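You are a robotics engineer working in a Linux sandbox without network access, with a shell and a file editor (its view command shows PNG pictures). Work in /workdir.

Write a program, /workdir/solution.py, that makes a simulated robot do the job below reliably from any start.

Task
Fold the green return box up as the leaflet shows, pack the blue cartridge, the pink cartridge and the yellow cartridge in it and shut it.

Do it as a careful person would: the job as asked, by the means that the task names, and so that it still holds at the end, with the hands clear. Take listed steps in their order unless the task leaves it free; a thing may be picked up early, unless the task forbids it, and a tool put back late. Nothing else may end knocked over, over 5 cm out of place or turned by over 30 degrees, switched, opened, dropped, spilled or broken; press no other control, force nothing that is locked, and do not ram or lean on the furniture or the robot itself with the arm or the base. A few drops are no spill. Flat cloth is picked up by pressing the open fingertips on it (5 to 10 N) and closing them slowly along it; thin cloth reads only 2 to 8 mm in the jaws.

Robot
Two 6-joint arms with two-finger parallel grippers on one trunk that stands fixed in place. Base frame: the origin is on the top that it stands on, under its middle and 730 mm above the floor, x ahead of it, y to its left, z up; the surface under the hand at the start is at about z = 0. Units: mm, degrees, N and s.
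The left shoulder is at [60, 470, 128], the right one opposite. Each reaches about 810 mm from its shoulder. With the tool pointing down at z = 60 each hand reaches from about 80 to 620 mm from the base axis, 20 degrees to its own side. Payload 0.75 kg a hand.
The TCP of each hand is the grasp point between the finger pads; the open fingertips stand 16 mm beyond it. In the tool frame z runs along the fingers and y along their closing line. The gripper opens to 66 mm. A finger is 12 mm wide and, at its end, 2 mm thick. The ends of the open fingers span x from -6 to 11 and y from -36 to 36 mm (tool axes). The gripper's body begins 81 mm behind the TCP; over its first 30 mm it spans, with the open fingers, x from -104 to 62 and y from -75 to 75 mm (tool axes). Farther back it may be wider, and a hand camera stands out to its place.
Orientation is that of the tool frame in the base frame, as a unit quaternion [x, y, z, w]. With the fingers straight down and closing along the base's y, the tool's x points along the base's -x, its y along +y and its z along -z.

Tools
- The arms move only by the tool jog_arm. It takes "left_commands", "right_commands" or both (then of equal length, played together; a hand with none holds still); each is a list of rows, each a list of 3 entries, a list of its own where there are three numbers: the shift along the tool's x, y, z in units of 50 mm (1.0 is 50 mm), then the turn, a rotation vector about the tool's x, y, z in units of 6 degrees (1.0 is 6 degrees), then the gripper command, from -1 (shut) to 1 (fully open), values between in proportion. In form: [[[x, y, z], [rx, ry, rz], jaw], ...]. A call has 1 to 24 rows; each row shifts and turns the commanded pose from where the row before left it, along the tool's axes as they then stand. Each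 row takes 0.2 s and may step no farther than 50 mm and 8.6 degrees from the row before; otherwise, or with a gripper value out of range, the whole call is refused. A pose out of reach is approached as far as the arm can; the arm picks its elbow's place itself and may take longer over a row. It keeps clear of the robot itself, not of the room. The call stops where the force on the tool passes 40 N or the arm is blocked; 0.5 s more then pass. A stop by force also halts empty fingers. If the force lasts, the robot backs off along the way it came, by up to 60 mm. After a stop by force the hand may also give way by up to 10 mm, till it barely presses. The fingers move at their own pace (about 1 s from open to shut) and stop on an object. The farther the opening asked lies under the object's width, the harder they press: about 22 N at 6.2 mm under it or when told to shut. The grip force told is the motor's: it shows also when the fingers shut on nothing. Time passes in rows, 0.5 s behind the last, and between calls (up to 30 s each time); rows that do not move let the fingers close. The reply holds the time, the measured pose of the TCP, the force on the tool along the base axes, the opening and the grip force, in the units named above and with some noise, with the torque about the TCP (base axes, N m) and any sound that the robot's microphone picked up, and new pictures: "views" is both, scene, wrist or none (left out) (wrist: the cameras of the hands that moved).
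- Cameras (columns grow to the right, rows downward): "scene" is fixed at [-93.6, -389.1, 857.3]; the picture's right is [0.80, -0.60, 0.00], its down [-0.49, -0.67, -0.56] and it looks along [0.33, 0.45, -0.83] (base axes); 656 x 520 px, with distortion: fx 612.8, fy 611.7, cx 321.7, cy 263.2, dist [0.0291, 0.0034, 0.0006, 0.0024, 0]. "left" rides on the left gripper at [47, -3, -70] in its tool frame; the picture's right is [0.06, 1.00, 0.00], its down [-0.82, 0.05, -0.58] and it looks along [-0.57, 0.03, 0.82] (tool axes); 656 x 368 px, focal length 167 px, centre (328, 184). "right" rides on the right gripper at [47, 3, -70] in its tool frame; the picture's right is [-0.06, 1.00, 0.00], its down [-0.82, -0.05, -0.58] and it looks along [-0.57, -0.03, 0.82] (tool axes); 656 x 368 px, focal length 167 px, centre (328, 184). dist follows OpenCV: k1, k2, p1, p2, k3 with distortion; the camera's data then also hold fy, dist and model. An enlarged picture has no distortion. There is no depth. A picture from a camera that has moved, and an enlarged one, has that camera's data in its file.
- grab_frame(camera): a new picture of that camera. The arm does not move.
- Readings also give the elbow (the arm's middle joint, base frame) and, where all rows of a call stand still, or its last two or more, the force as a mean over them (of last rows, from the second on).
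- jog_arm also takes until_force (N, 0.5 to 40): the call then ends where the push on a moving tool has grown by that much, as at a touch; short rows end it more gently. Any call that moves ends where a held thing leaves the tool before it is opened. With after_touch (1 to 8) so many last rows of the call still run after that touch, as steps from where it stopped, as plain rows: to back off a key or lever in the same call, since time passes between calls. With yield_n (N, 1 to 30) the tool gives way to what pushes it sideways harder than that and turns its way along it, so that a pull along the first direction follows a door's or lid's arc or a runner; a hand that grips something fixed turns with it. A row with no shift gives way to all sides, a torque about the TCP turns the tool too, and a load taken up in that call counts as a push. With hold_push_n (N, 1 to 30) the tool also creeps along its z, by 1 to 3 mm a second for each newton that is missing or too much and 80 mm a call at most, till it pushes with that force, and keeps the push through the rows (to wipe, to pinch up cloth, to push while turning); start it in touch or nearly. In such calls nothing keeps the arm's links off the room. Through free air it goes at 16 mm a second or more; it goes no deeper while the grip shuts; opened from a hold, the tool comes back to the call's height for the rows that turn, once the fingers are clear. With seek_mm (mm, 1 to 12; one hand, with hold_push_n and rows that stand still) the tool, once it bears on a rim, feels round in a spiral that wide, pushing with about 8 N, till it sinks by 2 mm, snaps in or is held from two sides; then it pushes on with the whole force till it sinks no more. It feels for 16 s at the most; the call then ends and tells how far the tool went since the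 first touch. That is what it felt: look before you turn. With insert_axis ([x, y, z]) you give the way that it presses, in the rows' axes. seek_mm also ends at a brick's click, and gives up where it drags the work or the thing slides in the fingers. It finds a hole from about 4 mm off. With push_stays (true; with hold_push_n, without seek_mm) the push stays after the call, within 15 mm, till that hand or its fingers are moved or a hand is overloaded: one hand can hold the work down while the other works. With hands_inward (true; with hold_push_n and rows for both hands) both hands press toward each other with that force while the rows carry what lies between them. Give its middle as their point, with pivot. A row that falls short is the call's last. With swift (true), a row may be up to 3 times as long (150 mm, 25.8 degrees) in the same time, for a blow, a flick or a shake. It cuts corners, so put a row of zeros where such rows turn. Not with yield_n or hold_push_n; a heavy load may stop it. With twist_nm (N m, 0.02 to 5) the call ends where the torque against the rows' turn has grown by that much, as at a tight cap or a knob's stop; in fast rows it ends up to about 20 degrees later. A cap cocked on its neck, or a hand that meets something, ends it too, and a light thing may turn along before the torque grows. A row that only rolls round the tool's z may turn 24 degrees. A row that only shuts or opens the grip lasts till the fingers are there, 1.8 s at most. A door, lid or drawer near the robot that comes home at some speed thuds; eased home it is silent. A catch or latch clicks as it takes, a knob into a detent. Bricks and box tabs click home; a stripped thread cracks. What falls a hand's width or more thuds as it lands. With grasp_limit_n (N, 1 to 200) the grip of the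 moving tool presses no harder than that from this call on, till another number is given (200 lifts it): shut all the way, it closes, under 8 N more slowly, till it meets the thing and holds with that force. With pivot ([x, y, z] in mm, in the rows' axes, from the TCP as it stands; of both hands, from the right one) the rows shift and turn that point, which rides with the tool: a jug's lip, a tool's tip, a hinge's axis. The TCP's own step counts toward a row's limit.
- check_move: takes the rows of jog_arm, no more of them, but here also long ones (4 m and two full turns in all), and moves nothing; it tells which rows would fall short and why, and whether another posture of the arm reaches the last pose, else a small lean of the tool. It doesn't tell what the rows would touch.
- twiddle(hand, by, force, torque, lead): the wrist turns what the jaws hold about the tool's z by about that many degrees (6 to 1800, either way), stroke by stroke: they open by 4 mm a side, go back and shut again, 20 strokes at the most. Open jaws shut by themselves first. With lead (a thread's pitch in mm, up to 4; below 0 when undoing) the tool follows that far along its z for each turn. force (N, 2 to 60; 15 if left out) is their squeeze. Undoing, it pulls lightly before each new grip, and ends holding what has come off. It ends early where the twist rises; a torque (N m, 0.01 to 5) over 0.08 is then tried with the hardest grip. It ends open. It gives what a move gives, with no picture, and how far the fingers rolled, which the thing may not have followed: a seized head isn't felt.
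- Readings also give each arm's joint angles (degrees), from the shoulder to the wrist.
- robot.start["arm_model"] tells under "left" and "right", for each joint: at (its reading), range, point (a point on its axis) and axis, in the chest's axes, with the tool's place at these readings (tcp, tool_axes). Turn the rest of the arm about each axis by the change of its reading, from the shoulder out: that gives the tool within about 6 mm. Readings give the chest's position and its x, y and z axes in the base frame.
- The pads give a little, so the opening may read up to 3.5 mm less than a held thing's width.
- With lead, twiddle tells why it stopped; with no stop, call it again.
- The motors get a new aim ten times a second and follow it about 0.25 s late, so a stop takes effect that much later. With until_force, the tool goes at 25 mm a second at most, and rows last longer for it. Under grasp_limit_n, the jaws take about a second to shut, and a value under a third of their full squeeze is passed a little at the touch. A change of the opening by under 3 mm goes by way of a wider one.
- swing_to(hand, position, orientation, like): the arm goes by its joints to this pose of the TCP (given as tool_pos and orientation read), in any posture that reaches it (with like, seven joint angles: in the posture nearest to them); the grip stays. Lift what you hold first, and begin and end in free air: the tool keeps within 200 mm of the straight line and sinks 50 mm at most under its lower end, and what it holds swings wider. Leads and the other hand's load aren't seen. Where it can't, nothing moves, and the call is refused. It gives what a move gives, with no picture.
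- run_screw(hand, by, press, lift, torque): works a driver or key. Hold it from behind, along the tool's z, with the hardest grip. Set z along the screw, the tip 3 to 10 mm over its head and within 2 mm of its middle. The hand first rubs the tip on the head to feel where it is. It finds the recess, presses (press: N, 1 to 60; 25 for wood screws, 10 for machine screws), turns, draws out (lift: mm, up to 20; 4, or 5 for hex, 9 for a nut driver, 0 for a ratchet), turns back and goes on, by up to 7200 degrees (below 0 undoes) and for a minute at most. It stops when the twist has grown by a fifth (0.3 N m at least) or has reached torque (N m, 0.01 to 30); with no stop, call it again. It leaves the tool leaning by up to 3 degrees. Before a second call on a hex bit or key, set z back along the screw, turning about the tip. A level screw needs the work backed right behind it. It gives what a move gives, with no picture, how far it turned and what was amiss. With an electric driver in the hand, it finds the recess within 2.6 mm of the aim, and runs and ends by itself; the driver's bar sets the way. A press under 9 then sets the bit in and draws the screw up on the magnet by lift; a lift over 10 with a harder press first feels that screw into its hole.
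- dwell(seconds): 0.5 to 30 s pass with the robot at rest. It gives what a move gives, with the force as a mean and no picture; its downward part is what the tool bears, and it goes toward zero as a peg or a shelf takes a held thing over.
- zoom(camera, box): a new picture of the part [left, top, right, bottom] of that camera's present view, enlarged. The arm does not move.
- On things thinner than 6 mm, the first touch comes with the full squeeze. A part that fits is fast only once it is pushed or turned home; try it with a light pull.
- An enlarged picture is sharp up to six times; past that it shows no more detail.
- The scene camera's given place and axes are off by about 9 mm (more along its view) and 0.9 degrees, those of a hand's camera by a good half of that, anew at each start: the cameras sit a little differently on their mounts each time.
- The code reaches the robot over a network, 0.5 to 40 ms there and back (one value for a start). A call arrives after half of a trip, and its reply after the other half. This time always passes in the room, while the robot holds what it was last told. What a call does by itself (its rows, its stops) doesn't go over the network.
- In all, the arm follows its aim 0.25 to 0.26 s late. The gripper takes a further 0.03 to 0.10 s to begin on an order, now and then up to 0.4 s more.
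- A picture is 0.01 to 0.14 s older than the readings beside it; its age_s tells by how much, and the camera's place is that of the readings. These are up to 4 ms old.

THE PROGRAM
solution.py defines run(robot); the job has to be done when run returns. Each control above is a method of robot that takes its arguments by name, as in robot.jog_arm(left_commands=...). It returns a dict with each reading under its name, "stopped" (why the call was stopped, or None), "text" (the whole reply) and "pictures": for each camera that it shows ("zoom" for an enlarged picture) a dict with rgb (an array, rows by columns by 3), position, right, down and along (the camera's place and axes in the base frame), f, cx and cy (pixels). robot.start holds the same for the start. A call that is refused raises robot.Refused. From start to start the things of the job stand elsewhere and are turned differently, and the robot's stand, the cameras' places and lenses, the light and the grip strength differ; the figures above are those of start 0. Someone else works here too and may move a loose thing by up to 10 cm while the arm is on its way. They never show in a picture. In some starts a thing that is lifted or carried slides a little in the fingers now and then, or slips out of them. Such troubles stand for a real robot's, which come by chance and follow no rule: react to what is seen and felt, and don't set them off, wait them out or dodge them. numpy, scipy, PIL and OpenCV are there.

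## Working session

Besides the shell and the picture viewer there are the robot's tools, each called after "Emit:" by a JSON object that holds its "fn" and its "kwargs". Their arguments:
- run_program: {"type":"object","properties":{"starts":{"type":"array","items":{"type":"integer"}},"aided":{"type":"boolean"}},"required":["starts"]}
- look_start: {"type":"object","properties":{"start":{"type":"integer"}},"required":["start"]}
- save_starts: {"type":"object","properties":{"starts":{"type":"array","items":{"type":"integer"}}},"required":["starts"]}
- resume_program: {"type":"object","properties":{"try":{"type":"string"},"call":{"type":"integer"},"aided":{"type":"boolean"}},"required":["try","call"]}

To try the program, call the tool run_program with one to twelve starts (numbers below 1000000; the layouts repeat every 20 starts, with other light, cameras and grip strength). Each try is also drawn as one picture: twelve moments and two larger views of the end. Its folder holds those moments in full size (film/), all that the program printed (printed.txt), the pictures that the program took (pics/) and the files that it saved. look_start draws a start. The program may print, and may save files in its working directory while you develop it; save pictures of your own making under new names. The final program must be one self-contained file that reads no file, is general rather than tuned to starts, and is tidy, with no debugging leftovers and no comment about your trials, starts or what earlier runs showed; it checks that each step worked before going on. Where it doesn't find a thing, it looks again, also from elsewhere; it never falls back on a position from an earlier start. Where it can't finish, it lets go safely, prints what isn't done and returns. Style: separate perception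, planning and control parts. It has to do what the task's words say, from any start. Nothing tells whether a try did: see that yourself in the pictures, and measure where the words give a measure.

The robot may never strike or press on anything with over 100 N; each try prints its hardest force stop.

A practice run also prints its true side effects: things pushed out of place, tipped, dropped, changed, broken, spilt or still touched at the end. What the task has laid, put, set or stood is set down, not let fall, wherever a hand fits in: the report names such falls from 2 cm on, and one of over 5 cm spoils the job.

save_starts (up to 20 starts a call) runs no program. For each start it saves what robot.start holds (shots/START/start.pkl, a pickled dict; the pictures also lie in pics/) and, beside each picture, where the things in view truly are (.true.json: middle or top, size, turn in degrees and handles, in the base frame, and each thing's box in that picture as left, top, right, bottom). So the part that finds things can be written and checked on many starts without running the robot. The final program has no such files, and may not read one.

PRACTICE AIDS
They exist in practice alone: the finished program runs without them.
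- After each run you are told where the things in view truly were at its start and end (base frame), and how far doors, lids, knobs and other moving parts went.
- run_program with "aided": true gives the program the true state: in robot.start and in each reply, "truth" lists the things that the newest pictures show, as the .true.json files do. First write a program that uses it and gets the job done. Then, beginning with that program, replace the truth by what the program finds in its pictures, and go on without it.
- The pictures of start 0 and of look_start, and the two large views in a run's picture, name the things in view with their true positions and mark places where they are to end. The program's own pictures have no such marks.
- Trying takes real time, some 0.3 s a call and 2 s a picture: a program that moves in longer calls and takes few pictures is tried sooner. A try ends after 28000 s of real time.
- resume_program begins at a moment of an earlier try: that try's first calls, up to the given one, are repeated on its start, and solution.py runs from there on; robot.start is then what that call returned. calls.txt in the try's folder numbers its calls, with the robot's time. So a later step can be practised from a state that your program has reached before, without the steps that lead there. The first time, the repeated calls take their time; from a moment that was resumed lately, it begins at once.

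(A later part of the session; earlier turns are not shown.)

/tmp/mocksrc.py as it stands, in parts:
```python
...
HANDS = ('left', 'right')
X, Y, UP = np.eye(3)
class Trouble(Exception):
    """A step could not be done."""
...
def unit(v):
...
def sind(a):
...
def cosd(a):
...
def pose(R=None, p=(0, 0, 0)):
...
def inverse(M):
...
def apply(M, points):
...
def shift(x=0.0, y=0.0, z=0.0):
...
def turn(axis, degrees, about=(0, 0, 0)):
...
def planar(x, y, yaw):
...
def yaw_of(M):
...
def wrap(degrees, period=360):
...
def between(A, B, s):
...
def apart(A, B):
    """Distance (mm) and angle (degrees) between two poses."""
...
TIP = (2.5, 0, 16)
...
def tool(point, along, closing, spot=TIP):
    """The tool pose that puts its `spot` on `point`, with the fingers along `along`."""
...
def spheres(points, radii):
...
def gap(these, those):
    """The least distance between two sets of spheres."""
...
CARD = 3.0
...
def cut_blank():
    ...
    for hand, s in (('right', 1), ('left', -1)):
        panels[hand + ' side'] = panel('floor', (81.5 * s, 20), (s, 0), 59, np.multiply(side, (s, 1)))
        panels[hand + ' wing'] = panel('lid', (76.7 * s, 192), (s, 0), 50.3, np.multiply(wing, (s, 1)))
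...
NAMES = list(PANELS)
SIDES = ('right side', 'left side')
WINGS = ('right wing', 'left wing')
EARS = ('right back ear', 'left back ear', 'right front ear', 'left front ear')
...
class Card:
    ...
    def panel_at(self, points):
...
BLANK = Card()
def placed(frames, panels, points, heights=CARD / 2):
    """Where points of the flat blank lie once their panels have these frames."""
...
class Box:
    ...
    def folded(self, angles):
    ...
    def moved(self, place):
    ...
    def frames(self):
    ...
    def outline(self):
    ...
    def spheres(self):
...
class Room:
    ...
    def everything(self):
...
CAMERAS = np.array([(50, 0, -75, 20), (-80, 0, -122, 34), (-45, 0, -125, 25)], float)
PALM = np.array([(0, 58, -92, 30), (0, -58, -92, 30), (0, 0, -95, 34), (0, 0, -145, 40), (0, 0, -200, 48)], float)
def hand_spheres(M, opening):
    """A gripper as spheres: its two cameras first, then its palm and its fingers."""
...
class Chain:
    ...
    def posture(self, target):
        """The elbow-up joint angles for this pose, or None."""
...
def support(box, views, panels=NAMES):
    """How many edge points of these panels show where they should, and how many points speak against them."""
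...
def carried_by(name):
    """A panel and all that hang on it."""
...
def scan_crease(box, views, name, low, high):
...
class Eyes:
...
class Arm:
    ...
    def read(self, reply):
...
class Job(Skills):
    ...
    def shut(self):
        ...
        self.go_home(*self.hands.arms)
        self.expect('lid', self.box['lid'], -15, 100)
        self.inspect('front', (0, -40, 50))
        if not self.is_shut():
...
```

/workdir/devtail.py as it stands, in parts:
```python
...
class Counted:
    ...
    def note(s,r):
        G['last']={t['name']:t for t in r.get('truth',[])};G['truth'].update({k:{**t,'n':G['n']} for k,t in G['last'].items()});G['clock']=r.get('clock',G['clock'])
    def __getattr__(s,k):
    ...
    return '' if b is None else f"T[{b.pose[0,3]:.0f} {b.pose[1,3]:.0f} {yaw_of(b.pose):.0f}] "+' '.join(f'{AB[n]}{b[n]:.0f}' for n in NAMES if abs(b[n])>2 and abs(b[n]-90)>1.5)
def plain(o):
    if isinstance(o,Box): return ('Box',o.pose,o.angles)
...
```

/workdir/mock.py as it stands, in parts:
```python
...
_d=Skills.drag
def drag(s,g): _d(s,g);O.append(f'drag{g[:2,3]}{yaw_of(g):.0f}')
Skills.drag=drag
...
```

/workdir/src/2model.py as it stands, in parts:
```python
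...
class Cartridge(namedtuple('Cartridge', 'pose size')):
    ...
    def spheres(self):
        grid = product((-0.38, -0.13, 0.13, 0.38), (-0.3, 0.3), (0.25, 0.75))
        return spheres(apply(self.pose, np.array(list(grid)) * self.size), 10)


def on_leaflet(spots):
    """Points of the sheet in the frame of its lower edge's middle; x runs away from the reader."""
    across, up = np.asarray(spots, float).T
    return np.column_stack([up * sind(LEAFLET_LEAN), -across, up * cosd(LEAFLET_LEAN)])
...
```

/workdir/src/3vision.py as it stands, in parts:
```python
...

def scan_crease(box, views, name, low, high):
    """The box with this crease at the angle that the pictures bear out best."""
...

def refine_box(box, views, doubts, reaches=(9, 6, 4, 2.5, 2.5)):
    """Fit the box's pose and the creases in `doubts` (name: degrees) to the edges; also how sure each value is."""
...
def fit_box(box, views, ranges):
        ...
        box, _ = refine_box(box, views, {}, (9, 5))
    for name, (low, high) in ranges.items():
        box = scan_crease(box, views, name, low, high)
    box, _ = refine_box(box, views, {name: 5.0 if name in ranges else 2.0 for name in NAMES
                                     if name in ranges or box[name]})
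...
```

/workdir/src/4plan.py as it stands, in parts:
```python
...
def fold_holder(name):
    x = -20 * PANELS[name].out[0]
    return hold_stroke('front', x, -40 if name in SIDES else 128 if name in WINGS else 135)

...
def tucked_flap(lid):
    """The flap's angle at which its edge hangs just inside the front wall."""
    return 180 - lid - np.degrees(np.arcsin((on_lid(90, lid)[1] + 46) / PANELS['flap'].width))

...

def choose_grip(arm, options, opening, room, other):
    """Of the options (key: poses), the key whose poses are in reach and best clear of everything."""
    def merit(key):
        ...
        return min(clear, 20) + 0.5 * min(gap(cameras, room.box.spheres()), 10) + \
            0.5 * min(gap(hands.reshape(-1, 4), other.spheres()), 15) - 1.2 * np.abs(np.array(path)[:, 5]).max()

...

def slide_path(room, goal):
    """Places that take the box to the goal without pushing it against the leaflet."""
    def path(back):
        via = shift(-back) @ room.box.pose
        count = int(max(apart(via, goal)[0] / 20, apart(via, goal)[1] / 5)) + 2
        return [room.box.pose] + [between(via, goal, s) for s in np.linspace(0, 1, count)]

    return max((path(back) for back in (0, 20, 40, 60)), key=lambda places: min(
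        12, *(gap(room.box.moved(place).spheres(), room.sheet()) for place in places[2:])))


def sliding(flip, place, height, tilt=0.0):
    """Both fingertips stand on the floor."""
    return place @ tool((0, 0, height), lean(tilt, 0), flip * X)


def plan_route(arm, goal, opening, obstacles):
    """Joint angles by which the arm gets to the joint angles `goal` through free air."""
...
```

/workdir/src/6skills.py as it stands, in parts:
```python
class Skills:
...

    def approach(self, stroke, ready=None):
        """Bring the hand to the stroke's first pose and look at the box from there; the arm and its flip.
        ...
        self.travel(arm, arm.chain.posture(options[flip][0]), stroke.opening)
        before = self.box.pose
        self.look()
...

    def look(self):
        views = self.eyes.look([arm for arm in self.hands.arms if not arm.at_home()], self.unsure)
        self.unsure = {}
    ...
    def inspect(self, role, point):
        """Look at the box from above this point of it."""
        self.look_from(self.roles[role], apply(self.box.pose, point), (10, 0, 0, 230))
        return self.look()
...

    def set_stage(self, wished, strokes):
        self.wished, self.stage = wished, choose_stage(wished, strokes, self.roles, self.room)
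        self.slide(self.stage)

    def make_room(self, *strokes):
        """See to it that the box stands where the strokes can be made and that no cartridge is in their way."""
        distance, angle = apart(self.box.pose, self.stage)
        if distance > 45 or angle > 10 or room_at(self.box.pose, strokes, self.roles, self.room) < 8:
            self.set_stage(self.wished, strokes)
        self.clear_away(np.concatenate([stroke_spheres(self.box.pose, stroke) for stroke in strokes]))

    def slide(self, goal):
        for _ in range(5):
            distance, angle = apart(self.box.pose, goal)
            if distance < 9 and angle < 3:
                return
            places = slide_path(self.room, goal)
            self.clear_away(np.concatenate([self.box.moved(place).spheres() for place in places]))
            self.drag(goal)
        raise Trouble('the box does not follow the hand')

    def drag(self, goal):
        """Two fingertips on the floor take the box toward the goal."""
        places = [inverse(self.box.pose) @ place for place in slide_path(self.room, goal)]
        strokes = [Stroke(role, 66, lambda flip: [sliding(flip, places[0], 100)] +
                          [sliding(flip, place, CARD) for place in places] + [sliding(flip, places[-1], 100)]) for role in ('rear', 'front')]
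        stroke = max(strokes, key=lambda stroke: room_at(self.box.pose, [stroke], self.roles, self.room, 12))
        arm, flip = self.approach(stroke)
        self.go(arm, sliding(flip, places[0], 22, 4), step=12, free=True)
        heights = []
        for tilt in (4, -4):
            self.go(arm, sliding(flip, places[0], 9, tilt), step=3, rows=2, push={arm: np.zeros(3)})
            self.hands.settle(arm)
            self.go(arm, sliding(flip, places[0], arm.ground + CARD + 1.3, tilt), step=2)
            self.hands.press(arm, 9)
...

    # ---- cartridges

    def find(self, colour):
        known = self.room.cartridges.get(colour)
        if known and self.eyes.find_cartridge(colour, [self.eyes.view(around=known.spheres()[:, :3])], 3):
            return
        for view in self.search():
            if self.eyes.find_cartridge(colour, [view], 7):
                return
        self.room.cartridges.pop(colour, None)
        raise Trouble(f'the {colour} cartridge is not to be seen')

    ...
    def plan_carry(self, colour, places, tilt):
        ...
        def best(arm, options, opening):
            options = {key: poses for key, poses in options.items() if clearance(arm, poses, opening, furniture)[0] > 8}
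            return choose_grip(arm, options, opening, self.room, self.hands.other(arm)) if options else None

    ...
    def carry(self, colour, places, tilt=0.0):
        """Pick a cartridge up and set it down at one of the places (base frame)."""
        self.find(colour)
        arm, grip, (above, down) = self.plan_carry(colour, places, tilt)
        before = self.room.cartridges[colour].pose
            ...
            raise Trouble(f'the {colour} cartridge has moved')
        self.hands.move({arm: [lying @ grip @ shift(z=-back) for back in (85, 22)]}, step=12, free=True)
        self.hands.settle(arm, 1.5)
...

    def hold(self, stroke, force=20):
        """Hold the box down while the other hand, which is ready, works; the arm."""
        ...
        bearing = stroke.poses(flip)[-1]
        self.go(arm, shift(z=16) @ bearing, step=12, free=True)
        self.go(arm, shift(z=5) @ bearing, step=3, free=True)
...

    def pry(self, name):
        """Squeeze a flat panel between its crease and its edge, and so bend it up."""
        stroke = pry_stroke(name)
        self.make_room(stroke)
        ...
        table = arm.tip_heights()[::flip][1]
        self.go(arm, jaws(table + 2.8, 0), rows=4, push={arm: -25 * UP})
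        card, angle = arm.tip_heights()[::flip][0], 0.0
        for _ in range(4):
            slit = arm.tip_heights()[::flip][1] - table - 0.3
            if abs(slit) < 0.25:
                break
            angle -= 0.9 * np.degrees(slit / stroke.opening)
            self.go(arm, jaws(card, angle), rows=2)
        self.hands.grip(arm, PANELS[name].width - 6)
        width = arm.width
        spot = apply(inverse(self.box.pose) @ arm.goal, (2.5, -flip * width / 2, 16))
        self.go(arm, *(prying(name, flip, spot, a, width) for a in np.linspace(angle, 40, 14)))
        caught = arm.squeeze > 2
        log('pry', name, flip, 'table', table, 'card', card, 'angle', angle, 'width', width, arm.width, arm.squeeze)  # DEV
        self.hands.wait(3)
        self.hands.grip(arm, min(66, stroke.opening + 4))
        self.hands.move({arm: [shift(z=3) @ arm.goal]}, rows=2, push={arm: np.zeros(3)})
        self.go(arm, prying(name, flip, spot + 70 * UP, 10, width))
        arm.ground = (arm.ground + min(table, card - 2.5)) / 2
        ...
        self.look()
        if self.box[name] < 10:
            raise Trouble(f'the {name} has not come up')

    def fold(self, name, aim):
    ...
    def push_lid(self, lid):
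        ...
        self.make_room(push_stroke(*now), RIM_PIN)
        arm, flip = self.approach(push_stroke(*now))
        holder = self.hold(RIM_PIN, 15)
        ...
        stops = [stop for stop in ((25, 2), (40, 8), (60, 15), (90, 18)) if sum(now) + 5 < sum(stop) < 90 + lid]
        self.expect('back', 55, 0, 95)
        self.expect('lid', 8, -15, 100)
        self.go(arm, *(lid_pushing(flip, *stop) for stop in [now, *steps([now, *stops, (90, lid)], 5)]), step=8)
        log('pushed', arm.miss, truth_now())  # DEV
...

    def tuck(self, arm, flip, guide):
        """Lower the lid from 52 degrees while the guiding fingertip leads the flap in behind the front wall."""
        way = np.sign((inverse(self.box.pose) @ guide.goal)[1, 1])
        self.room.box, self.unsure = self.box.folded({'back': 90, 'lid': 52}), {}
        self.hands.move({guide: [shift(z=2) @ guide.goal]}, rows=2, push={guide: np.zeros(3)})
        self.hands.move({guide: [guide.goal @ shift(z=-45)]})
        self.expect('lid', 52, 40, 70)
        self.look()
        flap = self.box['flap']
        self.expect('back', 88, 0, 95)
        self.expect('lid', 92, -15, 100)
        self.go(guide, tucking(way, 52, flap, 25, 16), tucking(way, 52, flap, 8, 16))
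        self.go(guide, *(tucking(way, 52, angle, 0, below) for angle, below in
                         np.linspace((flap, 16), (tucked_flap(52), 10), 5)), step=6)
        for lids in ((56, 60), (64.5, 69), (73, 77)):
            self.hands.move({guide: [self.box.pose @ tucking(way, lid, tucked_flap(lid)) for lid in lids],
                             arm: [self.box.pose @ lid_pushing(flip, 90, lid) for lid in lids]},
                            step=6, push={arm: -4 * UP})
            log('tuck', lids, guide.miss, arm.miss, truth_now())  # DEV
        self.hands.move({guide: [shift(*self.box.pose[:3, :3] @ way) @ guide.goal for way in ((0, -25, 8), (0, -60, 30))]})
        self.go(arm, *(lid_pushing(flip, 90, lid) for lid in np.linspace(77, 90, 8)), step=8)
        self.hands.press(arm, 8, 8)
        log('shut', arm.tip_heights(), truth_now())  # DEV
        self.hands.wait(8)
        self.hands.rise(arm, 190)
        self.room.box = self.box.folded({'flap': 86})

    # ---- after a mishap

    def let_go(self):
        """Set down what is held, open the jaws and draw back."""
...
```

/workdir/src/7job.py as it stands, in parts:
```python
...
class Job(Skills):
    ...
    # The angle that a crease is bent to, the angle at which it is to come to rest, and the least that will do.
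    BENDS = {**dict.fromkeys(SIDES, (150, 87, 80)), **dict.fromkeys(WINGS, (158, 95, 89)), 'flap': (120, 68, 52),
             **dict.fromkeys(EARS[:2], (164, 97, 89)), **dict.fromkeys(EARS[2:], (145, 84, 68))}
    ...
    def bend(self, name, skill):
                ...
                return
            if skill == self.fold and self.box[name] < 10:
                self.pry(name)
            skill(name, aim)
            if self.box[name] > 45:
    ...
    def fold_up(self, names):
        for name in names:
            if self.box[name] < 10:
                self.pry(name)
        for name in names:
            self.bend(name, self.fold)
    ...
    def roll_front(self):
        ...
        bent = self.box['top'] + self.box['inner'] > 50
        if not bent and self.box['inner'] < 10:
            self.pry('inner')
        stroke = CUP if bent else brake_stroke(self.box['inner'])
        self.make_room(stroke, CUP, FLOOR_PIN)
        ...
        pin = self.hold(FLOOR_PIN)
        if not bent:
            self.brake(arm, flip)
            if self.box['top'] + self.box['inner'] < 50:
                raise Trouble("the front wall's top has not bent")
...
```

View /workdir/v/a.png

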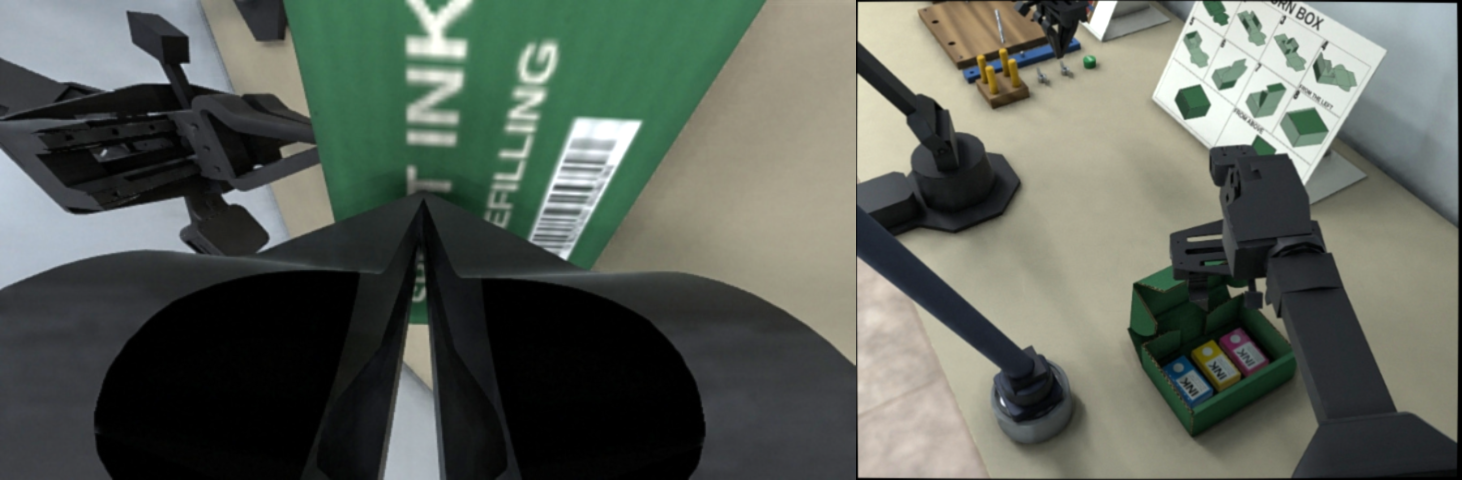

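```bash
cd /workdir; ./lg 064_start1 | grep -E "TROUBLE|!|pry|CK|raised|cupped|squeezed|brake|lock|ear " | cut -c1-240; grep -n "short\|meet" runs/064_start1/texts.txt | cut -c1-500
```

```text
#33 CK0 find the things clock 63 real 83 T[263 135 17] 
#278 CK1 lay the blank ready clock 383 real 580 T[229 83 2] 
#292 pry right side 1 table 4.6 card 4.0 angle 1.3 width 53.4 50.9 0.0
#298 TROUBLE the right side has not come up pry:1644<fold_up:1920<fold_sides:1925<attempt:1871
#320 pry right side 1 table 1.3 card 4.1 angle -1.5 width 58.6 55.3 8.9
#339 pry left side -1 table 1.0 card 3.6 angle -1.8 width 54.9 54.6 4.5
#366 ! None ['left hand out of reach, approached as far as the arm can: row 1 (row 1: the arm would meet the other arm; short by 4.0 mm and 0.0 degrees)']
#366 TROUBLE a move fell short send:1282<settle:1333<fold:1663<bend:1911<fold_up:1922
#369 ! stopped in row 8 (left hand):  40 N (the readings are from after the stop) (hand on the other arm); the commanded pose is now the measured one []
#446 CK2 fold the side walls up clock 613 real 979 T[221 85 0] RS82 RBE-11 RFE-11 LS82
#471 ear right back ear 164 2.5 [0.4 -2.9 -2.7] T[221 85 0] RS84 RBE157 RFE-11 LS82
#501 ear left back ear 164 2.7 [-7.3 -2.9 -0.6] T[221 87 0] RS84 RBE92 RFE-11 LS82 LBE159
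#573 ear right front ear 145 3.6 [-1.3 0.7 -0.2] T[200 85 0] RS86 RBE92 RFE140 LS82 LBE94
#636 ear left front ear 145 2.5 [-3.5 0.5 -1. ] T[227 52 0] RS84 RFE82 LS82 LBE93 LFE146
#645 CK3 turn the ears in clock 890 real 1421 T[227 52 0] RS84 RFE82 LS82 LBE93 LFE86
#665 pry inner -1 table 1.8 card 4.5 angle -2.4 width 54.5 53.4 7.7
#718 brake 2.9 [0.5 0.3 -3.3] T[225 54 -1] FW8 WT93 IW16 RS84 RFE82 LS80 LBE93 LFE86
#733 raised [-0.4 1.6 -0.4] T[226 54 -1] WT66 IW24 RS84 RFE109 LS83 LBE93 LFE117
#741 cupped 43.4 [-2.3 -15.7 -35.8] T[227 59 -1] WT27 IW77 RS85 RFE108 LS87 LBE93 LFE115
#743 ! stopped in row 2 (right hand):  47 N  []
#743 TROUBLE stopped in row 2 (right hand):  47 N  send:1282<settle:1333<cup:1746<roll_front:1945<attempt:1871
#782 raised [0.7 0.7 -1.6] T[228 72 -1] WT48 IW40 RS82 RFE96 LS82 LBE93 LFE96
#788 ! stopped in row 3 (right hand): the held thing left the tool; the commanded pose is now the measured one []
#788 TROUBLE stopped in row 3 (right hand): the held thing left the tool; the commanded pose is now the measured one send:1282<follow:1291<move:1306<go:1381<cup:1742
#828 raised [-3.3 2.4 1.4] T[230 92 -1] FW88 WT52 IW42 RS83 RFE105 LS83 LBE93 LFE97
#836 cupped 24.9 [-2.3 2.1 0.6] T[230 90 -2] WT82 IW79 LBE93
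#843 squeezed 8.7 [2.2 0.1 2.5] T[225 93 -1] WT72 IW108 LBE93
#846 CK4 roll the front wall over the ears clock 1178 real 1856 T[225 92 -1] WT75 IW104 LBE93
#858 ! None ['heard: click, click']
#862 lock [61.9 61.9] 2 T[225 93 -1] LBE93
#864 CK5 lock the front wall clock 1196 real 1879 T[225 93 -1] LBE93
#940 pry flap 1 table 1.2 card 3.6 angle -2.3 width 47.1 46.8 14.8
#996 pry right wing 1 table 4.3 card 4.1 angle 0.7 width 45.9 42.7 0.0
#1002 TROUBLE the right wing has not come up pry:1644<fold_up:1920<fold_lid_parts:1959<attempt:1871
#1025 pry right wing 1 table 3.9 card 4.1 angle 0.3 width 46.3 41.6 0.1
#1031 TROUBLE the right wing has not come up pry:1644<fold_up:1920<fold_lid_parts:1959<attempt:1871
#1054 pry right wing 1 table 1.4 card 3.9 angle -2.5 width 48.8 47.0 9.7
#1056 ! None ["left hand out of reach, approached as far as the arm can: row 1 (row 1: the arm can't take that pose from this posture; short by 0.0 mm and 3.0 degree"]
#1056 TROUBLE a move fell short send:1282<grip:1356<pry:1637<fold_up:1920<fold_lid_parts:1959
366:--366 jog_arm left hand out of reach, approached as far as the arm can: row 1 (row 1: the arm would meet the other arm; short by 4.0 mm and 0.0 degrees)
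1056:--1056 jog_arm left hand out of reach, approached as far as the arm can: row 1 (row 1: the arm can't take that pose from this posture; short by 0.0 mm and 3.0 degrees) / stops so far: 2, the hardest at 47 N
```

```bash
cd /workdir
cat > /tmp/e.py <<'E'
exec(open('/workdir/ed.py').read())
B('def sliding(flip','def plan_route','''def poking(arm, point):
    """The shut fingers stand on a point (base frame), leaning the more the farther it lies from the shoulder."""
    out = (point - arm.chain.shoulder) * (1, 1, 0)
    tilt = np.interp(np.linalg.norm(out), (450, 720), (0, 35))
    return tool(point, unit(out) * sind(tilt) - UP * cosd(tilt), np.cross(UP, out))


def drag_stroke(role, arm, y, places):
    """A fingertip on the box's middle line takes the box through these places."""
    poses = [inverse(places[0]) @ poking(arm, apply(place, (0, y, CARD))) for place in places]
    return Stroke(role, 0, lambda flip: [shift(z=95) @ poses[0], *poses], (1,))


def plan_drag(room, roles, goal):
    """The places through which the box is dragged next, and the strokes that do it; None if there is no way.
    One fingertip can only shift the box; it takes both hands to turn it."""
    furniture, box = room.furniture(), room.box

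    def track(role, y, places):
        """The arm's spheres at the places, as far as it gets."""
        arm, found = roles[role], []
        for place in places:
            M = poking(arm, apply(place, (0, y, CARD)))
            clear, path = clearance(arm, [M, shift(z=95) @ M], 0, furniture)
            if clear < 10 or gap(hand_spheres(M, 0)[:len(CAMERAS) + len(PALM)], box.moved(place).spheres()) < 0:
                break
            found.append(arm.chain.spheres(path[0], 0))
        return found

    line = np.array([(0, y) for y in (0, 90, -90, 175, -150)], float)
    spots = line[placed(box.frames(), BLANK.panel_at(line), line)[:, 2] < 4, 1]
    options = []
    if apart(box.pose, goal)[1] > 4:
        places = slide_path(room, goal)
        tracks = {(role, y): track(role, y, places) for role in roles for y in spots}
        for front, rear in product(spots, spots):
            clear = [gap(*both) > 15 for both in zip(tracks['front', front], tracks['rear', rear])] + [False]
            if rear - front > 170 and clear.index(False) > 2:
                options.append((clear.index(False) / len(places) + 0.5 + 1e-4 * (rear - front),
                                places[:clear.index(False)], {'front': front, 'rear': rear}))
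    if apart(box.pose, goal)[0] > 10:
        places = slide_path(room, planar(*goal[:2, 3], yaw_of(box.pose)))
        for role, y in product(roles, spots):
            count = len(track(role, y, places))
            if count > 2:
                far = np.linalg.norm(apply(box.pose, (0, y, 0)) - roles[role].chain.shoulder)
                options.append((0.9 * count / len(places) - 1e-5 * (far + 2 * abs(y)), places[:count], {role: y}))
    if not options:
        return None
    _, places, contacts = max(options, key=lambda option: option[0])
    return places, [drag_stroke(role, roles[role], y, places) for role, y in contacts.items()]


''')
B('def slide_path','def poking','''def slide_path(room, goal):
    """Places that take the box toward the goal without pushing it against the leaflet."""
    sheet = room.sheet()
    needed = min(8, gap(room.box.spheres(), sheet) - 1)

    def path(back):
        via = shift(-back) @ room.box.pose
        count = int(max(apart(via, goal)[0] / 20, apart(via, goal)[1] / 5)) + 2
        places = [room.box.pose] + [between(via, goal, s) for s in np.linspace(0, 1, count)]
        clear = [gap(room.box.moved(place).spheres(), sheet) >= needed for place in places] + [False]
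        return places[:clear.index(False)]

    return min((path(back) for back in (0, 20, 40, 60)), key=lambda places: round(sum(apart(places[-1], goal))))


''')
B('    def set_stage','    # ---- cartridges','''    def set_stage(self, wished, strokes):
        """Bring the box to where the strokes have room, as near the place wished as may be."""
        askew = wrap(yaw_of(self.box.pose) - yaw_of(wished))
        self.wished = wished
        self.stage = choose_stage(wished @ turn(UP, askew if abs(askew) < 6 else 0), strokes, self.roles, self.room)
        for _ in range(6):
            plan = plan_drag(self.room, self.roles, self.stage)
            if plan is None:
                return
            self.drag(*plan)
        raise Trouble('the box does not follow the hands')

    def make_room(self, *strokes):
        """See to it that the box stands where the strokes can be made and that no cartridge is in their way."""
        distance, angle = apart(self.box.pose, self.stage)
        if distance > 45 or angle > 10 or room_at(self.box.pose, strokes, self.roles, self.room) < 8:
            self.set_stage(self.wished, strokes)
        self.clear_away(np.concatenate([stroke_spheres(self.box.pose, stroke) for stroke in strokes]))

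    def drag(self, places, strokes):
        """Fingertips press on the card and take the box through the places."""
        self.clear_away(np.concatenate([self.box.moved(place).spheres() for place in places]))
        arms = [self.hold(stroke, 13, ready=False) for stroke in strokes]
        ways = {arm: [shift(z=apply(arm.goal, TIP)[2] - CARD) @ places[0] @ M for M in stroke.poses(1)[2:]]
                for arm, stroke in zip(arms, strokes)}
        self.room.box = self.box.moved(places[-1])
        self.hands.move(ways, step=10, angle=3)
        log('drag', places[-1][:2, 3], yaw_of(places[-1]), *[arm.miss for arm in arms], truth_now())  # DEV
        for arm in arms:
            self.hands.move({arm: [shift(z=2) @ arm.actual]}, rows=3, push={arm: np.zeros(3)})
            self.hands.rise(arm, 100)
        self.look()

''')
B('    def hold(self','        self.go(arm, shift(z=16)','''    def hold(self, stroke, force=20, ready=True):
        """Press the box down, as a rule while the other hand is `ready` to work on it; the arm."""
        arm, flip = self.approach(stroke, ready=ready)
        bearing = stroke.poses(flip)[1]
''')
B('    def approach(self','        before = self.box.pose','''    def approach(self, stroke, holding=None, ready=False):
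        """Bring the hand to the stroke's first pose and look at the box from there; the arm and its flip.
        The other hand is to make the stroke `holding`, or is `ready` for its own, or else makes way."""
        arm = self.roles[stroke.role]
        other = self.hands.other(arm)
        options = {flip: [self.box.pose @ M for M in stroke.poses(flip)] for flip in stroke.flips}
        others = other.spheres() if holding is None else \\
            hand_spheres(self.box.pose @ holding.poses(holding.flips[0])[1], holding.opening)
        flip = choose_grip(arm, options, stroke.opening, self.room, others)
        if not ready:
            self.make_way(arm, options[flip], stroke.opening)
        self.travel(arm, arm.chain.posture(options[flip][0]), stroke.opening)
''')
R("def choose_grip(arm, options, opening, room, other):\n    \"\"\"Of the options (key: poses), the key whose poses are in reach and best clear of everything.","def choose_grip(arm, options, opening, room, others):\n    \"\"\"Of the options (key: poses), the key whose poses are in reach and best clear of the room and the other arm.")
R("0.5 * min(gap(hands.reshape(-1, 4), other.spheres()), 15)","0.7 * min(gap(hands.reshape(-1, 4), others), 15)")
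R("self.room, self.hands.other(arm)) if options else None","self.room, self.hands.other(arm).spheres()) if options else None")
R("""        arm, flip = self.approach(stroke)
        holder = self.hold(holding)""","""        arm, flip = self.approach(stroke, holding)
        holder = self.hold(holding)""",2)
R("""        arm, flip = self.approach(stroke)
        pin = self.hold(FLOOR_PIN)""","""        arm, flip = self.approach(stroke, FLOOR_PIN)
        pin = self.hold(FLOOR_PIN)""")
R("""        arm, flip = self.approach(stroke)
        holder, flap""","""        arm, flip = self.approach(stroke, RIM_PIN)
        holder, flap""")
R("self.approach(push_stroke(*now))","self.approach(push_stroke(*now), RIM_PIN)")
# joint scan
B('def scan_crease','def refine_box','''def scan_creases(box, views, ranges, step):
    """The box with these creases, the first of which carries the others, at the angles that the views bear out best."""
    def score(option):
        found, missing = support(option, views, carried_by(next(iter(ranges))))
        return found - 0.4 * missing - 0.04 * sum(abs(option[name] - box[name]) for name in ranges)

    grid = product(*(np.arange(low, high + 1, step) for low, high in ranges.values()))
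    return max([box] + [box.folded(dict(zip(ranges, angles))) for angles in grid], key=score)


''')
R("""    for name, (low, high) in ranges.items():
        box = scan_crease(box, views, name, low, high)
""","""    wide = {name: ranges[name] for name in NAMES if name in ranges and ranges[name][1] - ranges[name][0] > 85}
    if len(wide) == 2:
        box = scan_creases(box, views, wide, 5.0)
    for name in ranges:
        box = scan_creases(box, views, {name: ranges[name]}, 3.0)
""")
R("apply(self.box.pose, point), (10, 0, 0, 230))","apply(self.box.pose, point), (10, 0, 0, 330 if self.unsure else 230))")
# carry
B('''        self.find(colour)
        arm, grip''','        self.hands.move({arm: [lying @ grip @ shift(z=-back)','''        for _ in range(4):
            if colour not in self.room.cartridges:
                self.find(colour)
            arm, grip, (above, down) = self.plan_carry(colour, places, tilt)
            before = self.room.cartridges[colour].pose
            self.make_way(arm, [*setting_down(before, grip), above, down], 60)
            self.travel(arm, arm.chain.posture(setting_down(before, grip)[0]), 60)
            if not self.eyes.find_cartridge(colour, [self.eyes.view(arm)], 4):
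                del self.room.cartridges[colour]
            elif np.all(np.less(apart(self.room.cartridges[colour].lying_like(before), before), (25, 20))):
                break
        else:
            raise Trouble(f'the {colour} cartridge is not where it was seen')
        cartridge = self.room.cartridges[colour]
        lying = cartridge.lying_like(before)
''')
B('    def find(self','        for view in self.search():\n            if self.eyes.find_cartridge(colour, [view], 7)','''    def find(self, colour):
        self.room.cartridges.pop(colour, None)
''')
R("""        self.room.cartridges.pop(colour, None)
        raise Trouble(f'the {colour} cartridge is not to be seen')""","""        raise Trouble(f'the {colour} cartridge is not to be seen')""")
R("""                self.room.cartridges.pop(colour, None)
                self.find(colour)""","""                self.find(colour)""")
R("""        return spheres(apply(self.pose, np.array(list(grid)) * self.size), 10)
""","""        return spheres(apply(self.pose, np.array(list(grid)) * self.size), 10)

    def lying_like(self, other):
        \"\"\"Its pose, end for end if that is nearer to the other pose.\"\"\"
        return planar(*self.pose[:2, 3], yaw_of(other) + wrap(yaw_of(self.pose) - yaw_of(other), 180))
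""")
R("-25 * UP","-23 * UP")
R("""        if self.box[name] < 10:
            raise Trouble(f'the {name} has not come up')
""","")
R("    def pry(self, name):\n        \"\"\"Squeeze a flat panel between its crease and its edge, and so bend it up.\"\"\"\n",
"""    def start_crease(self, name):
        for _ in range(4):
            if self.box[name] < 10:
                self.pry(name)
        if self.box[name] < 10:
            raise Trouble(f'the {name} has not come up')

    def pry(self, name):
        \"\"\"Squeeze a flat panel between its crease and its edge, and so bend it up.\"\"\"
""")
R("""            if skill == self.fold and self.box[name] < 10:
                self.pry(name)
""","""            if skill == self.fold:
                self.start_crease(name)
""")
R("""        for name in names:
            if self.box[name] < 10:
                self.pry(name)
""","""        for name in names:
            self.start_crease(name)
""")
R("""        if not bent and self.box['inner'] < 10:
            self.pry('inner')
""","""        if not bent:
            self.start_crease('inner')
""")
R("(150, 87, 80)","(153, 89, 84)")
E
python /tmp/e.py; cat > /tmp/g.py <<'E'
import glob
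for f in sorted(glob.glob('src/[1-4]*.py')): exec(''.join(l for l in open(f) if '# DEV' not in l))
P=[(n,fold_stroke(n),fold_holder(n)) for n in (*SIDES,*WINGS,'flap')]+[(n,ear_stroke(n),ear_holder(n)) for n in EARS]+[('brake',brake_stroke(),FLOOR_PIN),('cup',CUP,FLOOR_PIN),('lift',lift_stroke(),RIM_PIN),('push',push_stroke(),RIM_PIN)]
for n,s,h in P:
    print(n,[[[round(gap(hand_spheres(M,s.opening),hand_spheres(h.poses(g)[1],h.opening))) for M in s.poses(f)] for g in h.flips] for f in s.flips])
E
python /tmp/g.py
```

```text
right side [[[54, 51, -5]], [[57, 60, 5]]]
left side [[[57, 60, 5]], [[54, 51, -5]]]
right wing [[[68, 63, 10]], [[70, 73, 15]]]
left wing [[[70, 73, 15]], [[68, 63, 10]]]
flap [[[75, 75, -6]], [[75, 75, -6]]]
right back ear [[[113, 98, 107, 68, 70, 58]], [[140, 140, 118, 68, 47, 8]]]
left back ear [[[113, 98, 107, 68, 70, 58]], [[140, 140, 118, 68, 47, 8]]]
right front ear [[[120, 105, 115, 78, 78, 66]], [[149, 149, 128, 78, 56, 16]]]
left front ear [[[120, 105, 115, 78, 78, 66]], [[149, 149, 128, 78, 56, 16]]]
brake [[[203, 206, 124, 35], [203, 206, 125, 35]], [[203, 206, 125, 35], [203, 206, 124, 35]]]
cup [[[165, 187, 163, 31, -6], [165, 187, 163, 31, -5]], [[165, 187, 163, 31, -5], [165, 187, 163, 31, -6]]]
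lift [[[299, 265, 110], [299, 265, 110]], [[299, 265, 110], [299, 265, 110]]]
push [[[293, 288, 108, 29], [293, 288, 108, 29]], [[293, 288, 108, 29], [293, 288, 108, 29]]]
```

```bash
cd /workdir; cat > /tmp/e.py <<'E'
exec(open('/workdir/ed.py').read())
R("-40 if name in SIDES else 128 if name in WINGS else 135)","-48 if name in SIDES else 128)")
R("(81.5 * s, 20), (s, 0), 59","(81.5 * s, 26), (s, 0), 59")
R("(on_lid(90, lid)[1] + 46)","(on_lid(90, lid)[1] + 44)")
B('    def tuck(self','    # ---- after a mishap','''    def tuck(self, arm, flip, guide):
        """Lower the lid while the guiding fingertip leads the flap in behind the front wall."""
        way = np.sign((inverse(self.box.pose) @ guide.goal)[1, 1])
        self.hands.move({guide: [shift(z=2) @ guide.goal]}, rows=2, push={guide: np.zeros(3)})
        self.hands.move({guide: [guide.goal @ shift(z=-60)]})
        self.go(arm, lid_pushing(flip, 90, 56), step=4, push={arm: -4 * UP})
        log('lowered', arm.miss, forces(), truth_now())  # DEV
        self.room.box, self.unsure = self.box.folded({'back': 90}), {}
        self.expect('lid', 56, 40, 70)
        self.expect('flap', self.box['flap'], self.box['flap'] - 12, self.box['flap'] + 12)
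        self.look()
        lid, flap = self.box['lid'], self.box['flap']
        self.expect_lid(88, 92, 86)
        self.go(guide, tucking(way, lid, flap, 25, 16), tucking(way, lid, flap, 8, 16))
        self.go(guide, *(tucking(way, lid, angle, 0, below) for angle, below in
                         np.linspace((flap, 16), (tucked_flap(lid), 10), 5)), step=6)
        log('swept', guide.miss, arm.miss, forces(), truth_now())  # DEV
        for lids in np.linspace(56, 77, 7)[1:].reshape(3, 2):
            self.hands.move({guide: [self.box.pose @ tucking(way, lid, tucked_flap(lid)) for lid in lids],
                             arm: [self.box.pose @ lid_pushing(flip, 90, lid) for lid in lids]}, step=6)
            log('tuck', lids, guide.miss, arm.miss, forces(), truth_now())  # DEV
            if arm.miss[2] < -9: snap(self)  # DEV
        self.hands.move({guide: [shift(*self.box.pose[:3, :3] @ way) @ guide.goal for way in ((0, -25, 8), (0, -60, 30))]})
        self.go(arm, *(lid_pushing(flip, 90, lid) for lid in np.linspace(77, 90, 8)), step=8)
        self.hands.press(arm, 8, 8)
        log('shut', arm.tip_heights(), truth_now())  # DEV
        self.hands.wait(8)
        self.hands.rise(arm, 190)

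''')
R("""    def look(self):
""","""    def expect_lid(self, back, lid, flap):
        self.expect('back', back, 0, 95)
        self.expect('lid', lid, -15, 100)
        self.expect('flap', flap, 40, 100)

    def look(self):
""")
R("""        self.expect('back', 55, 0, 95)
        self.expect('lid', 8, -15, 100)
""","""        self.expect_lid(45, 5, self.box['flap'])
""")
R("""        self.expect('lid', self.box['lid'], -15, 100)
""","""        self.expect_lid(self.box['back'], self.box['lid'], self.box['flap'])
""")
s=open('devtail.py').read()
s=s.replace("        G['last']={t","        G['f']=[r[h+'_contact_force'] for h in HANDS] if 'left_contact_force' in r else G.get('f');G['last']={t")
s=s.replace("def plain(o):","def forces(): return 'F'+str(np.round(G['f']).astype(int).tolist()).replace(',','')\ndef snap(j):\n    j.eyes.picture(around=j.box.outline());[j.eyes.picture(a) for a in j.hands.arms];log('  snap')\ndef plain(o):")
open('devtail.py','w').write(s)
s=open('mock.py').read()
s=s.replace("def drag(s,g): _d(s,g);O.append(f'drag{g[:2,3]}{yaw_of(g):.0f}')","def drag(s,p,k): _d(s,p,k);g=p[-1];O.append(f'drag{\"\".join(x.role[0] for x in k)}{g[:2,3]}{yaw_of(g):.0f}')")
open('mock.py','w').write(s)
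E
python /tmp/e.py; python /tmp/g.py | head -5; (timeout 560 python mock.py 12 6 10 15 > /tmp/m1.txt 2>&1 &  timeout 560 python mock.py 2 13 7 3 14 > /tmp/m2.txt 2>&1; wait); cat /tmp/m1.txt /tmp/m2.txt
```

```text
right side [[[62, 55, -7]], [[65, 68, 18]]]
left side [[[65, 68, 18]], [[62, 55, -7]]]
right wing [[[68, 63, 10]], [[70, 73, 15]]]
left wing [[[70, 73, 15]], [[68, 63, 10]]]
flap [[[82, 82, 1]], [[82, 82, 1]]]
12 xr |0 b[ 420. -140.] p[ 420. -210.] dragr[215.  55.]69 dragfr[215.  55.]0 xr |1 |2 |3 |4 |5 dragr[205. -25.]0 |6 |7 b p y |8 |9 sim 1055s calls 418 pics 212 cpu 19
6 |0 b[420. 315.] y[ 420. -280.] dragfr[230. -55.]180 |1 |2 |3 |4 |5 dragr[220.  55.]180 |6 |7 b p y |8 |9 sim 1066s calls 415 pics 207 cpu 13
    TROUBLE the left arm cannot reach there choose_grip:1048<approach:1468<push_lid:1836<raise_back:2003<attempt:1909
    TROUBLE the left arm cannot reach there choose_grip:1048<approach:1468<push_lid:1836<raise_back:2003<attempt:1909
10 xr xr |0 p[420. -70.] y[ 420. -140.] dragfr[185.  85.]12 xr |1 dragfr[200. 115.]0 |2 dragr[200.  85.]0 dragfr[200.  85.]12 |3 |4 |5 dragr[130. -55.]12 dragf[205. -55.]12 dragf[175. -55.]12 dragf[205. -55.]12 dragf[190. -55.]12 dragf[220. -55.]12 |6 dragf[205. -55.]12 STOP raise the back wall sim 1092s calls 440 pics 224 cpu 37
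    TROUBLE the left arm cannot reach there choose_grip:1048<approach:1468<push_lid:1836<raise_back:2003<attempt:1909
    TROUBLE the left arm cannot reach there choose_grip:1048<approach:1468<push_lid:1836<raise_back:2003<attempt:1909
15 xr xr xr xr |0 y[ 420. -210.] dragr[161. 114.]0 dragr[156. 104.]0 xr |1 dragr[155. 175.]0 |2 dragr[170.  85.]0 b[ 420. -315.] p[ 420. -385.] dragfr[170. -35.]12 |3 |4 |5 dragf[130.  65.]12 dragr[180. -40.]12 dragf[175. -48.]12 dragf[190. -25.]12 |6 dragf[190. -40.]12 dragf[180. -48.]12 STOP raise the back wall sim 1096s calls 432 pics 211 cpu 41
2 xr |0 p[ 420. -175.] dragfr[230.  55.]0 xr |1 |2 |3 b[ 420. -245.] |4 |5 dragr[220. -55.]0 |6 |7 b p y |8 |9 sim 1047s calls 409 pics 206 cpu 11
13 |0 b[ 420. -245.] dragfr[230.  85.]-0 xr |1 |2 |3 |4 |5 dragr[220. -55.]-0 |6 |7 b p y |8 |9 sim 1013s calls 400 pics 204 cpu 10
7 xr |0 b[ 455. -105.] y[ 420. -210.] dragr[230.  55.]1 xr |1 |2 |3 p[ 420. -280.] |4 |5 dragr[220. -55.]1 |6 |7 b p y |8 |9 sim 1044s calls 413 pics 206 cpu 11
3 xr |0 b[ 420. -175.] p[ 420. -245.] dragfr[191.  81.]-7 dragfr[215.  55.]0 xr |1 |2 |3 y[ 420. -315.] |4 |5 dragr[205. -25.]0 |6 |7 b p y |8 |9 sim 1109s calls 435 pics 217 cpu 18
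14 xr |0 dragfr[230.  85.]0 xr |1 |2 |3 b[ 420. -210.] |4 |5 dragr[220. -55.]0 |6 |7 b p y |8 |9 sim 1005s calls 399 pics 203 cpu 10
```

```bash
cd /workdir; cat > /tmp/e.py <<'E'
exec(open('/workdir/ed.py').read())
R("""            if clear < 10 or gap(hand_spheres(M, 0)[:len(CAMERAS) + len(PALM)], box.moved(place).spheres()) < 0:
""","""            card = box.moved(place).spheres()
            if clear < 10 or gap(hand_spheres(M, 0), card[card[:, 2] > 12]) < 0:
""")
R("for y in (0, 90, -90, 175, -150)]","for y in (0, -25, 90, -90, 160, -150, 215)]")
E
python /tmp/e.py;  (timeout 560 python mock.py 10 > /tmp/m1.txt 2>&1 &  timeout 560 python mock.py 15 > /tmp/m2.txt 2>&1; wait); cat /tmp/m1.txt /tmp/m2.txt
```

```text
10 xr xr |0 p[420. -70.] y[ 420. -140.] dragfr[185.  85.]12 xr |1 dragfr[200. 115.]0 |2 dragr[200.  85.]0 dragfr[200.  85.]12 |3 |4 |5 dragr[130. -55.]12 dragfr[205. -55.]-0 dragf[175. -55.]-0 dragfr[190. -55.]12 dragfr[220. -55.]-0 |6 |7 b p y |8 |9 sim 1229s calls 502 pics 260 cpu 38
    TROUBLE the left arm cannot reach there choose_grip:1048<approach:1469<push_lid:1837<raise_back:2004<attempt:1910
    TROUBLE the left arm cannot reach there choose_grip:1048<approach:1469<push_lid:1837<raise_back:2004<attempt:1910
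15 xr xr xr xr |0 y[ 420. -210.] dragr[161. 114.]0 dragfr[151.  96.]7 xr |1 dragfr[155. 175.]-0 |2 dragr[170.  85.]-0 b[ 420. -315.] p[ 420. -385.] dragfr[170. -35.]12 |3 |4 |5 dragfr[163. -18.]8 dragf[130.  65.]8 dragfr[130.  65.]-12 dragfr[156.  14.]-7 dragfr[190. -55.]0 dragfr[190. -25.]12 |6 dragf[190. -40.]12 dragf[180. -48.]12 STOP raise the back wall sim 1220s calls 497 pics 249 cpu 47
```

```bash
cd /workdir; cat > /tmp/e.py <<'E'
exec(open('/workdir/ed.py').read())
R("def plan_route(",'''def tow_stroke(role, places):
    """The jaws reach over the finished front wall and take the box through these places."""
    def poses(flip):
        way = [inverse(places[0]) @ place @ tool((0, -58, 38), -UP, flip * Y) for place in places]
        return [shift(z=70) @ way[0], *way, shift(z=70) @ way[-1]]
    return Stroke(role, 32, poses)


def plan_route(''')
B("        for _ in range(6):\n            plan = plan_drag","    def make_room","""        for _ in range(6):
            if not (self.tow if self.box['front'] > 80 else self.drag)(self.stage):
                return
        raise Trouble('the box does not follow the hands')

""")
B("    def drag(self","        arms = [self.hold",'''    def clear_way(self, places):
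        self.clear_away(np.concatenate([self.box.moved(place).spheres() for place in places]))

    def tow(self, goal):
        """Take the box by its front wall toward the goal; whether that was needed."""
        places = slide_path(self.room, goal)
        if np.all(np.less(apart(self.box.pose, places[-1]), (10, 4))):
            return False
        self.clear_way(places)
        stroke = max((tow_stroke(role, places) for role in self.roles),
                     key=lambda stroke: room_at(self.box.pose, [stroke], self.roles, self.room, 12))
        arm, flip = self.approach(stroke)
        _, grip, *way, above = stroke.poses(flip)
        self.go(arm, grip, step=10, free=True)
        self.hands.settle(arm, 1.5)
        self.hands.grip(arm, 0)
        self.go(arm, *way, step=12, angle=3)
        self.hands.settle(arm, 2)
        self.hands.grip(arm, stroke.opening)
        self.go(arm, above)
        self.room.box = self.box.moved(places[-1])
        self.look()
        return True

    def drag(self, goal):
        """Fingertips press on the card and take the box toward the goal; whether that was needed and could be done."""
        places, strokes = plan_drag(self.room, self.roles, goal)
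        if not places:
            return False
        self.clear_way(places)
''')
R("""            self.hands.rise(arm, 100)
        self.look()

    # ---- cartridges""","""            self.hands.rise(arm, 100)
        self.look()
        return True

    # ---- cartridges""")
R("""    if not options:
        return None
    _, places, contacts = max(options, key=lambda option: option[0])
""","""    _, places, contacts = max(options, key=lambda option: option[0], default=(0, [], {}))
""")
R("and the strokes that do it; None if there is no way.","and the strokes that do it; none if there is no way.")
R("for y in (0, -25, 90, -90, 160, -150, 215)]","for y in (0, 90, -90, 175, -150)]")
s=open('mock.py').read()
s=s.replace("""def drag(s,p,k): _d(s,p,k);g=p[-1];O.append(f'drag{"".join(x.role[0] for x in k)}{g[:2,3]}{yaw_of(g):.0f}')""","""_t=Skills.tow
def wrapd(f,n):
    def g(s,p):
        r=f(s,p);b=s.box.pose
        if r: O.append(f'{n}{b[:2,3]}{yaw_of(b):.0f}')
        return r
    return g
drag=wrapd(_d,'drag');Skills.tow=wrapd(_t,'tow')""")
open('mock.py','w').write(s)
E
python /tmp/e.py;  (timeout 560 python mock.py 10 6 > /tmp/m1.txt 2>&1 &  timeout 560 python mock.py 15 0 > /tmp/m2.txt 2>&1; wait); cat /tmp/m1.txt /tmp/m2.txt
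```

```text
10 xr xr |0 p[420. -70.] y[ 420. -140.] drag[185.  85.]12 xr |1 drag[200. 115.]0 |2 drag[200.  85.]0 drag[200.  85.]12 |3 |4 |5 tow[130. -55.]-12 tow[190. -55.]12 tow[220. -55.]-0 |6 |7 b p y |8 |9 sim 1140s calls 460 pics 244 cpu 36
6 |0 b[420. 315.] y[ 420. -280.] drag[230. -55.]180 |1 |2 |3 |4 |5 tow[220.  55.]180 |6 |7 b p y |8 |9 sim 1058s calls 413 pics 212 cpu 13
15 xr xr xr xr |0 y[ 420. -210.] drag[161. 114.]0 drag[156. 104.]0 xr |1 drag[155. 175.]0 |2 drag[170.  85.]0 b[ 420. -315.] p[ 420. -385.] drag[170. -35.]12 |3 |4 |5 tow[130.  65.]-12 tow[190. -55.]0 tow[190. -25.]12 |6 tow[190. -55.]0 |7 b p y |8 |9 sim 1191s calls 472 pics 247 cpu 44
0 xr |0 drag[230.  85.]-0 xr |1 |2 |3 y[ 455. -105.] |4 |5 tow[220. -55.]-0 |6 |7 b p y |8 |9 sim 994s calls 397 pics 208 cpu 10
```

```bash
cd /workdir; ./build "UPTO=1;TRIES=dict(tries=3)"; (for i in $(seq 1 40); do sleep 30; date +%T; top -bn1 | head -12 | tail -6 | awk '{print $9,$10,$12}' | tr '\n' ';'; echo; done > /tmp/top.txt 2>&1 &)
```

```text
(no output)
```

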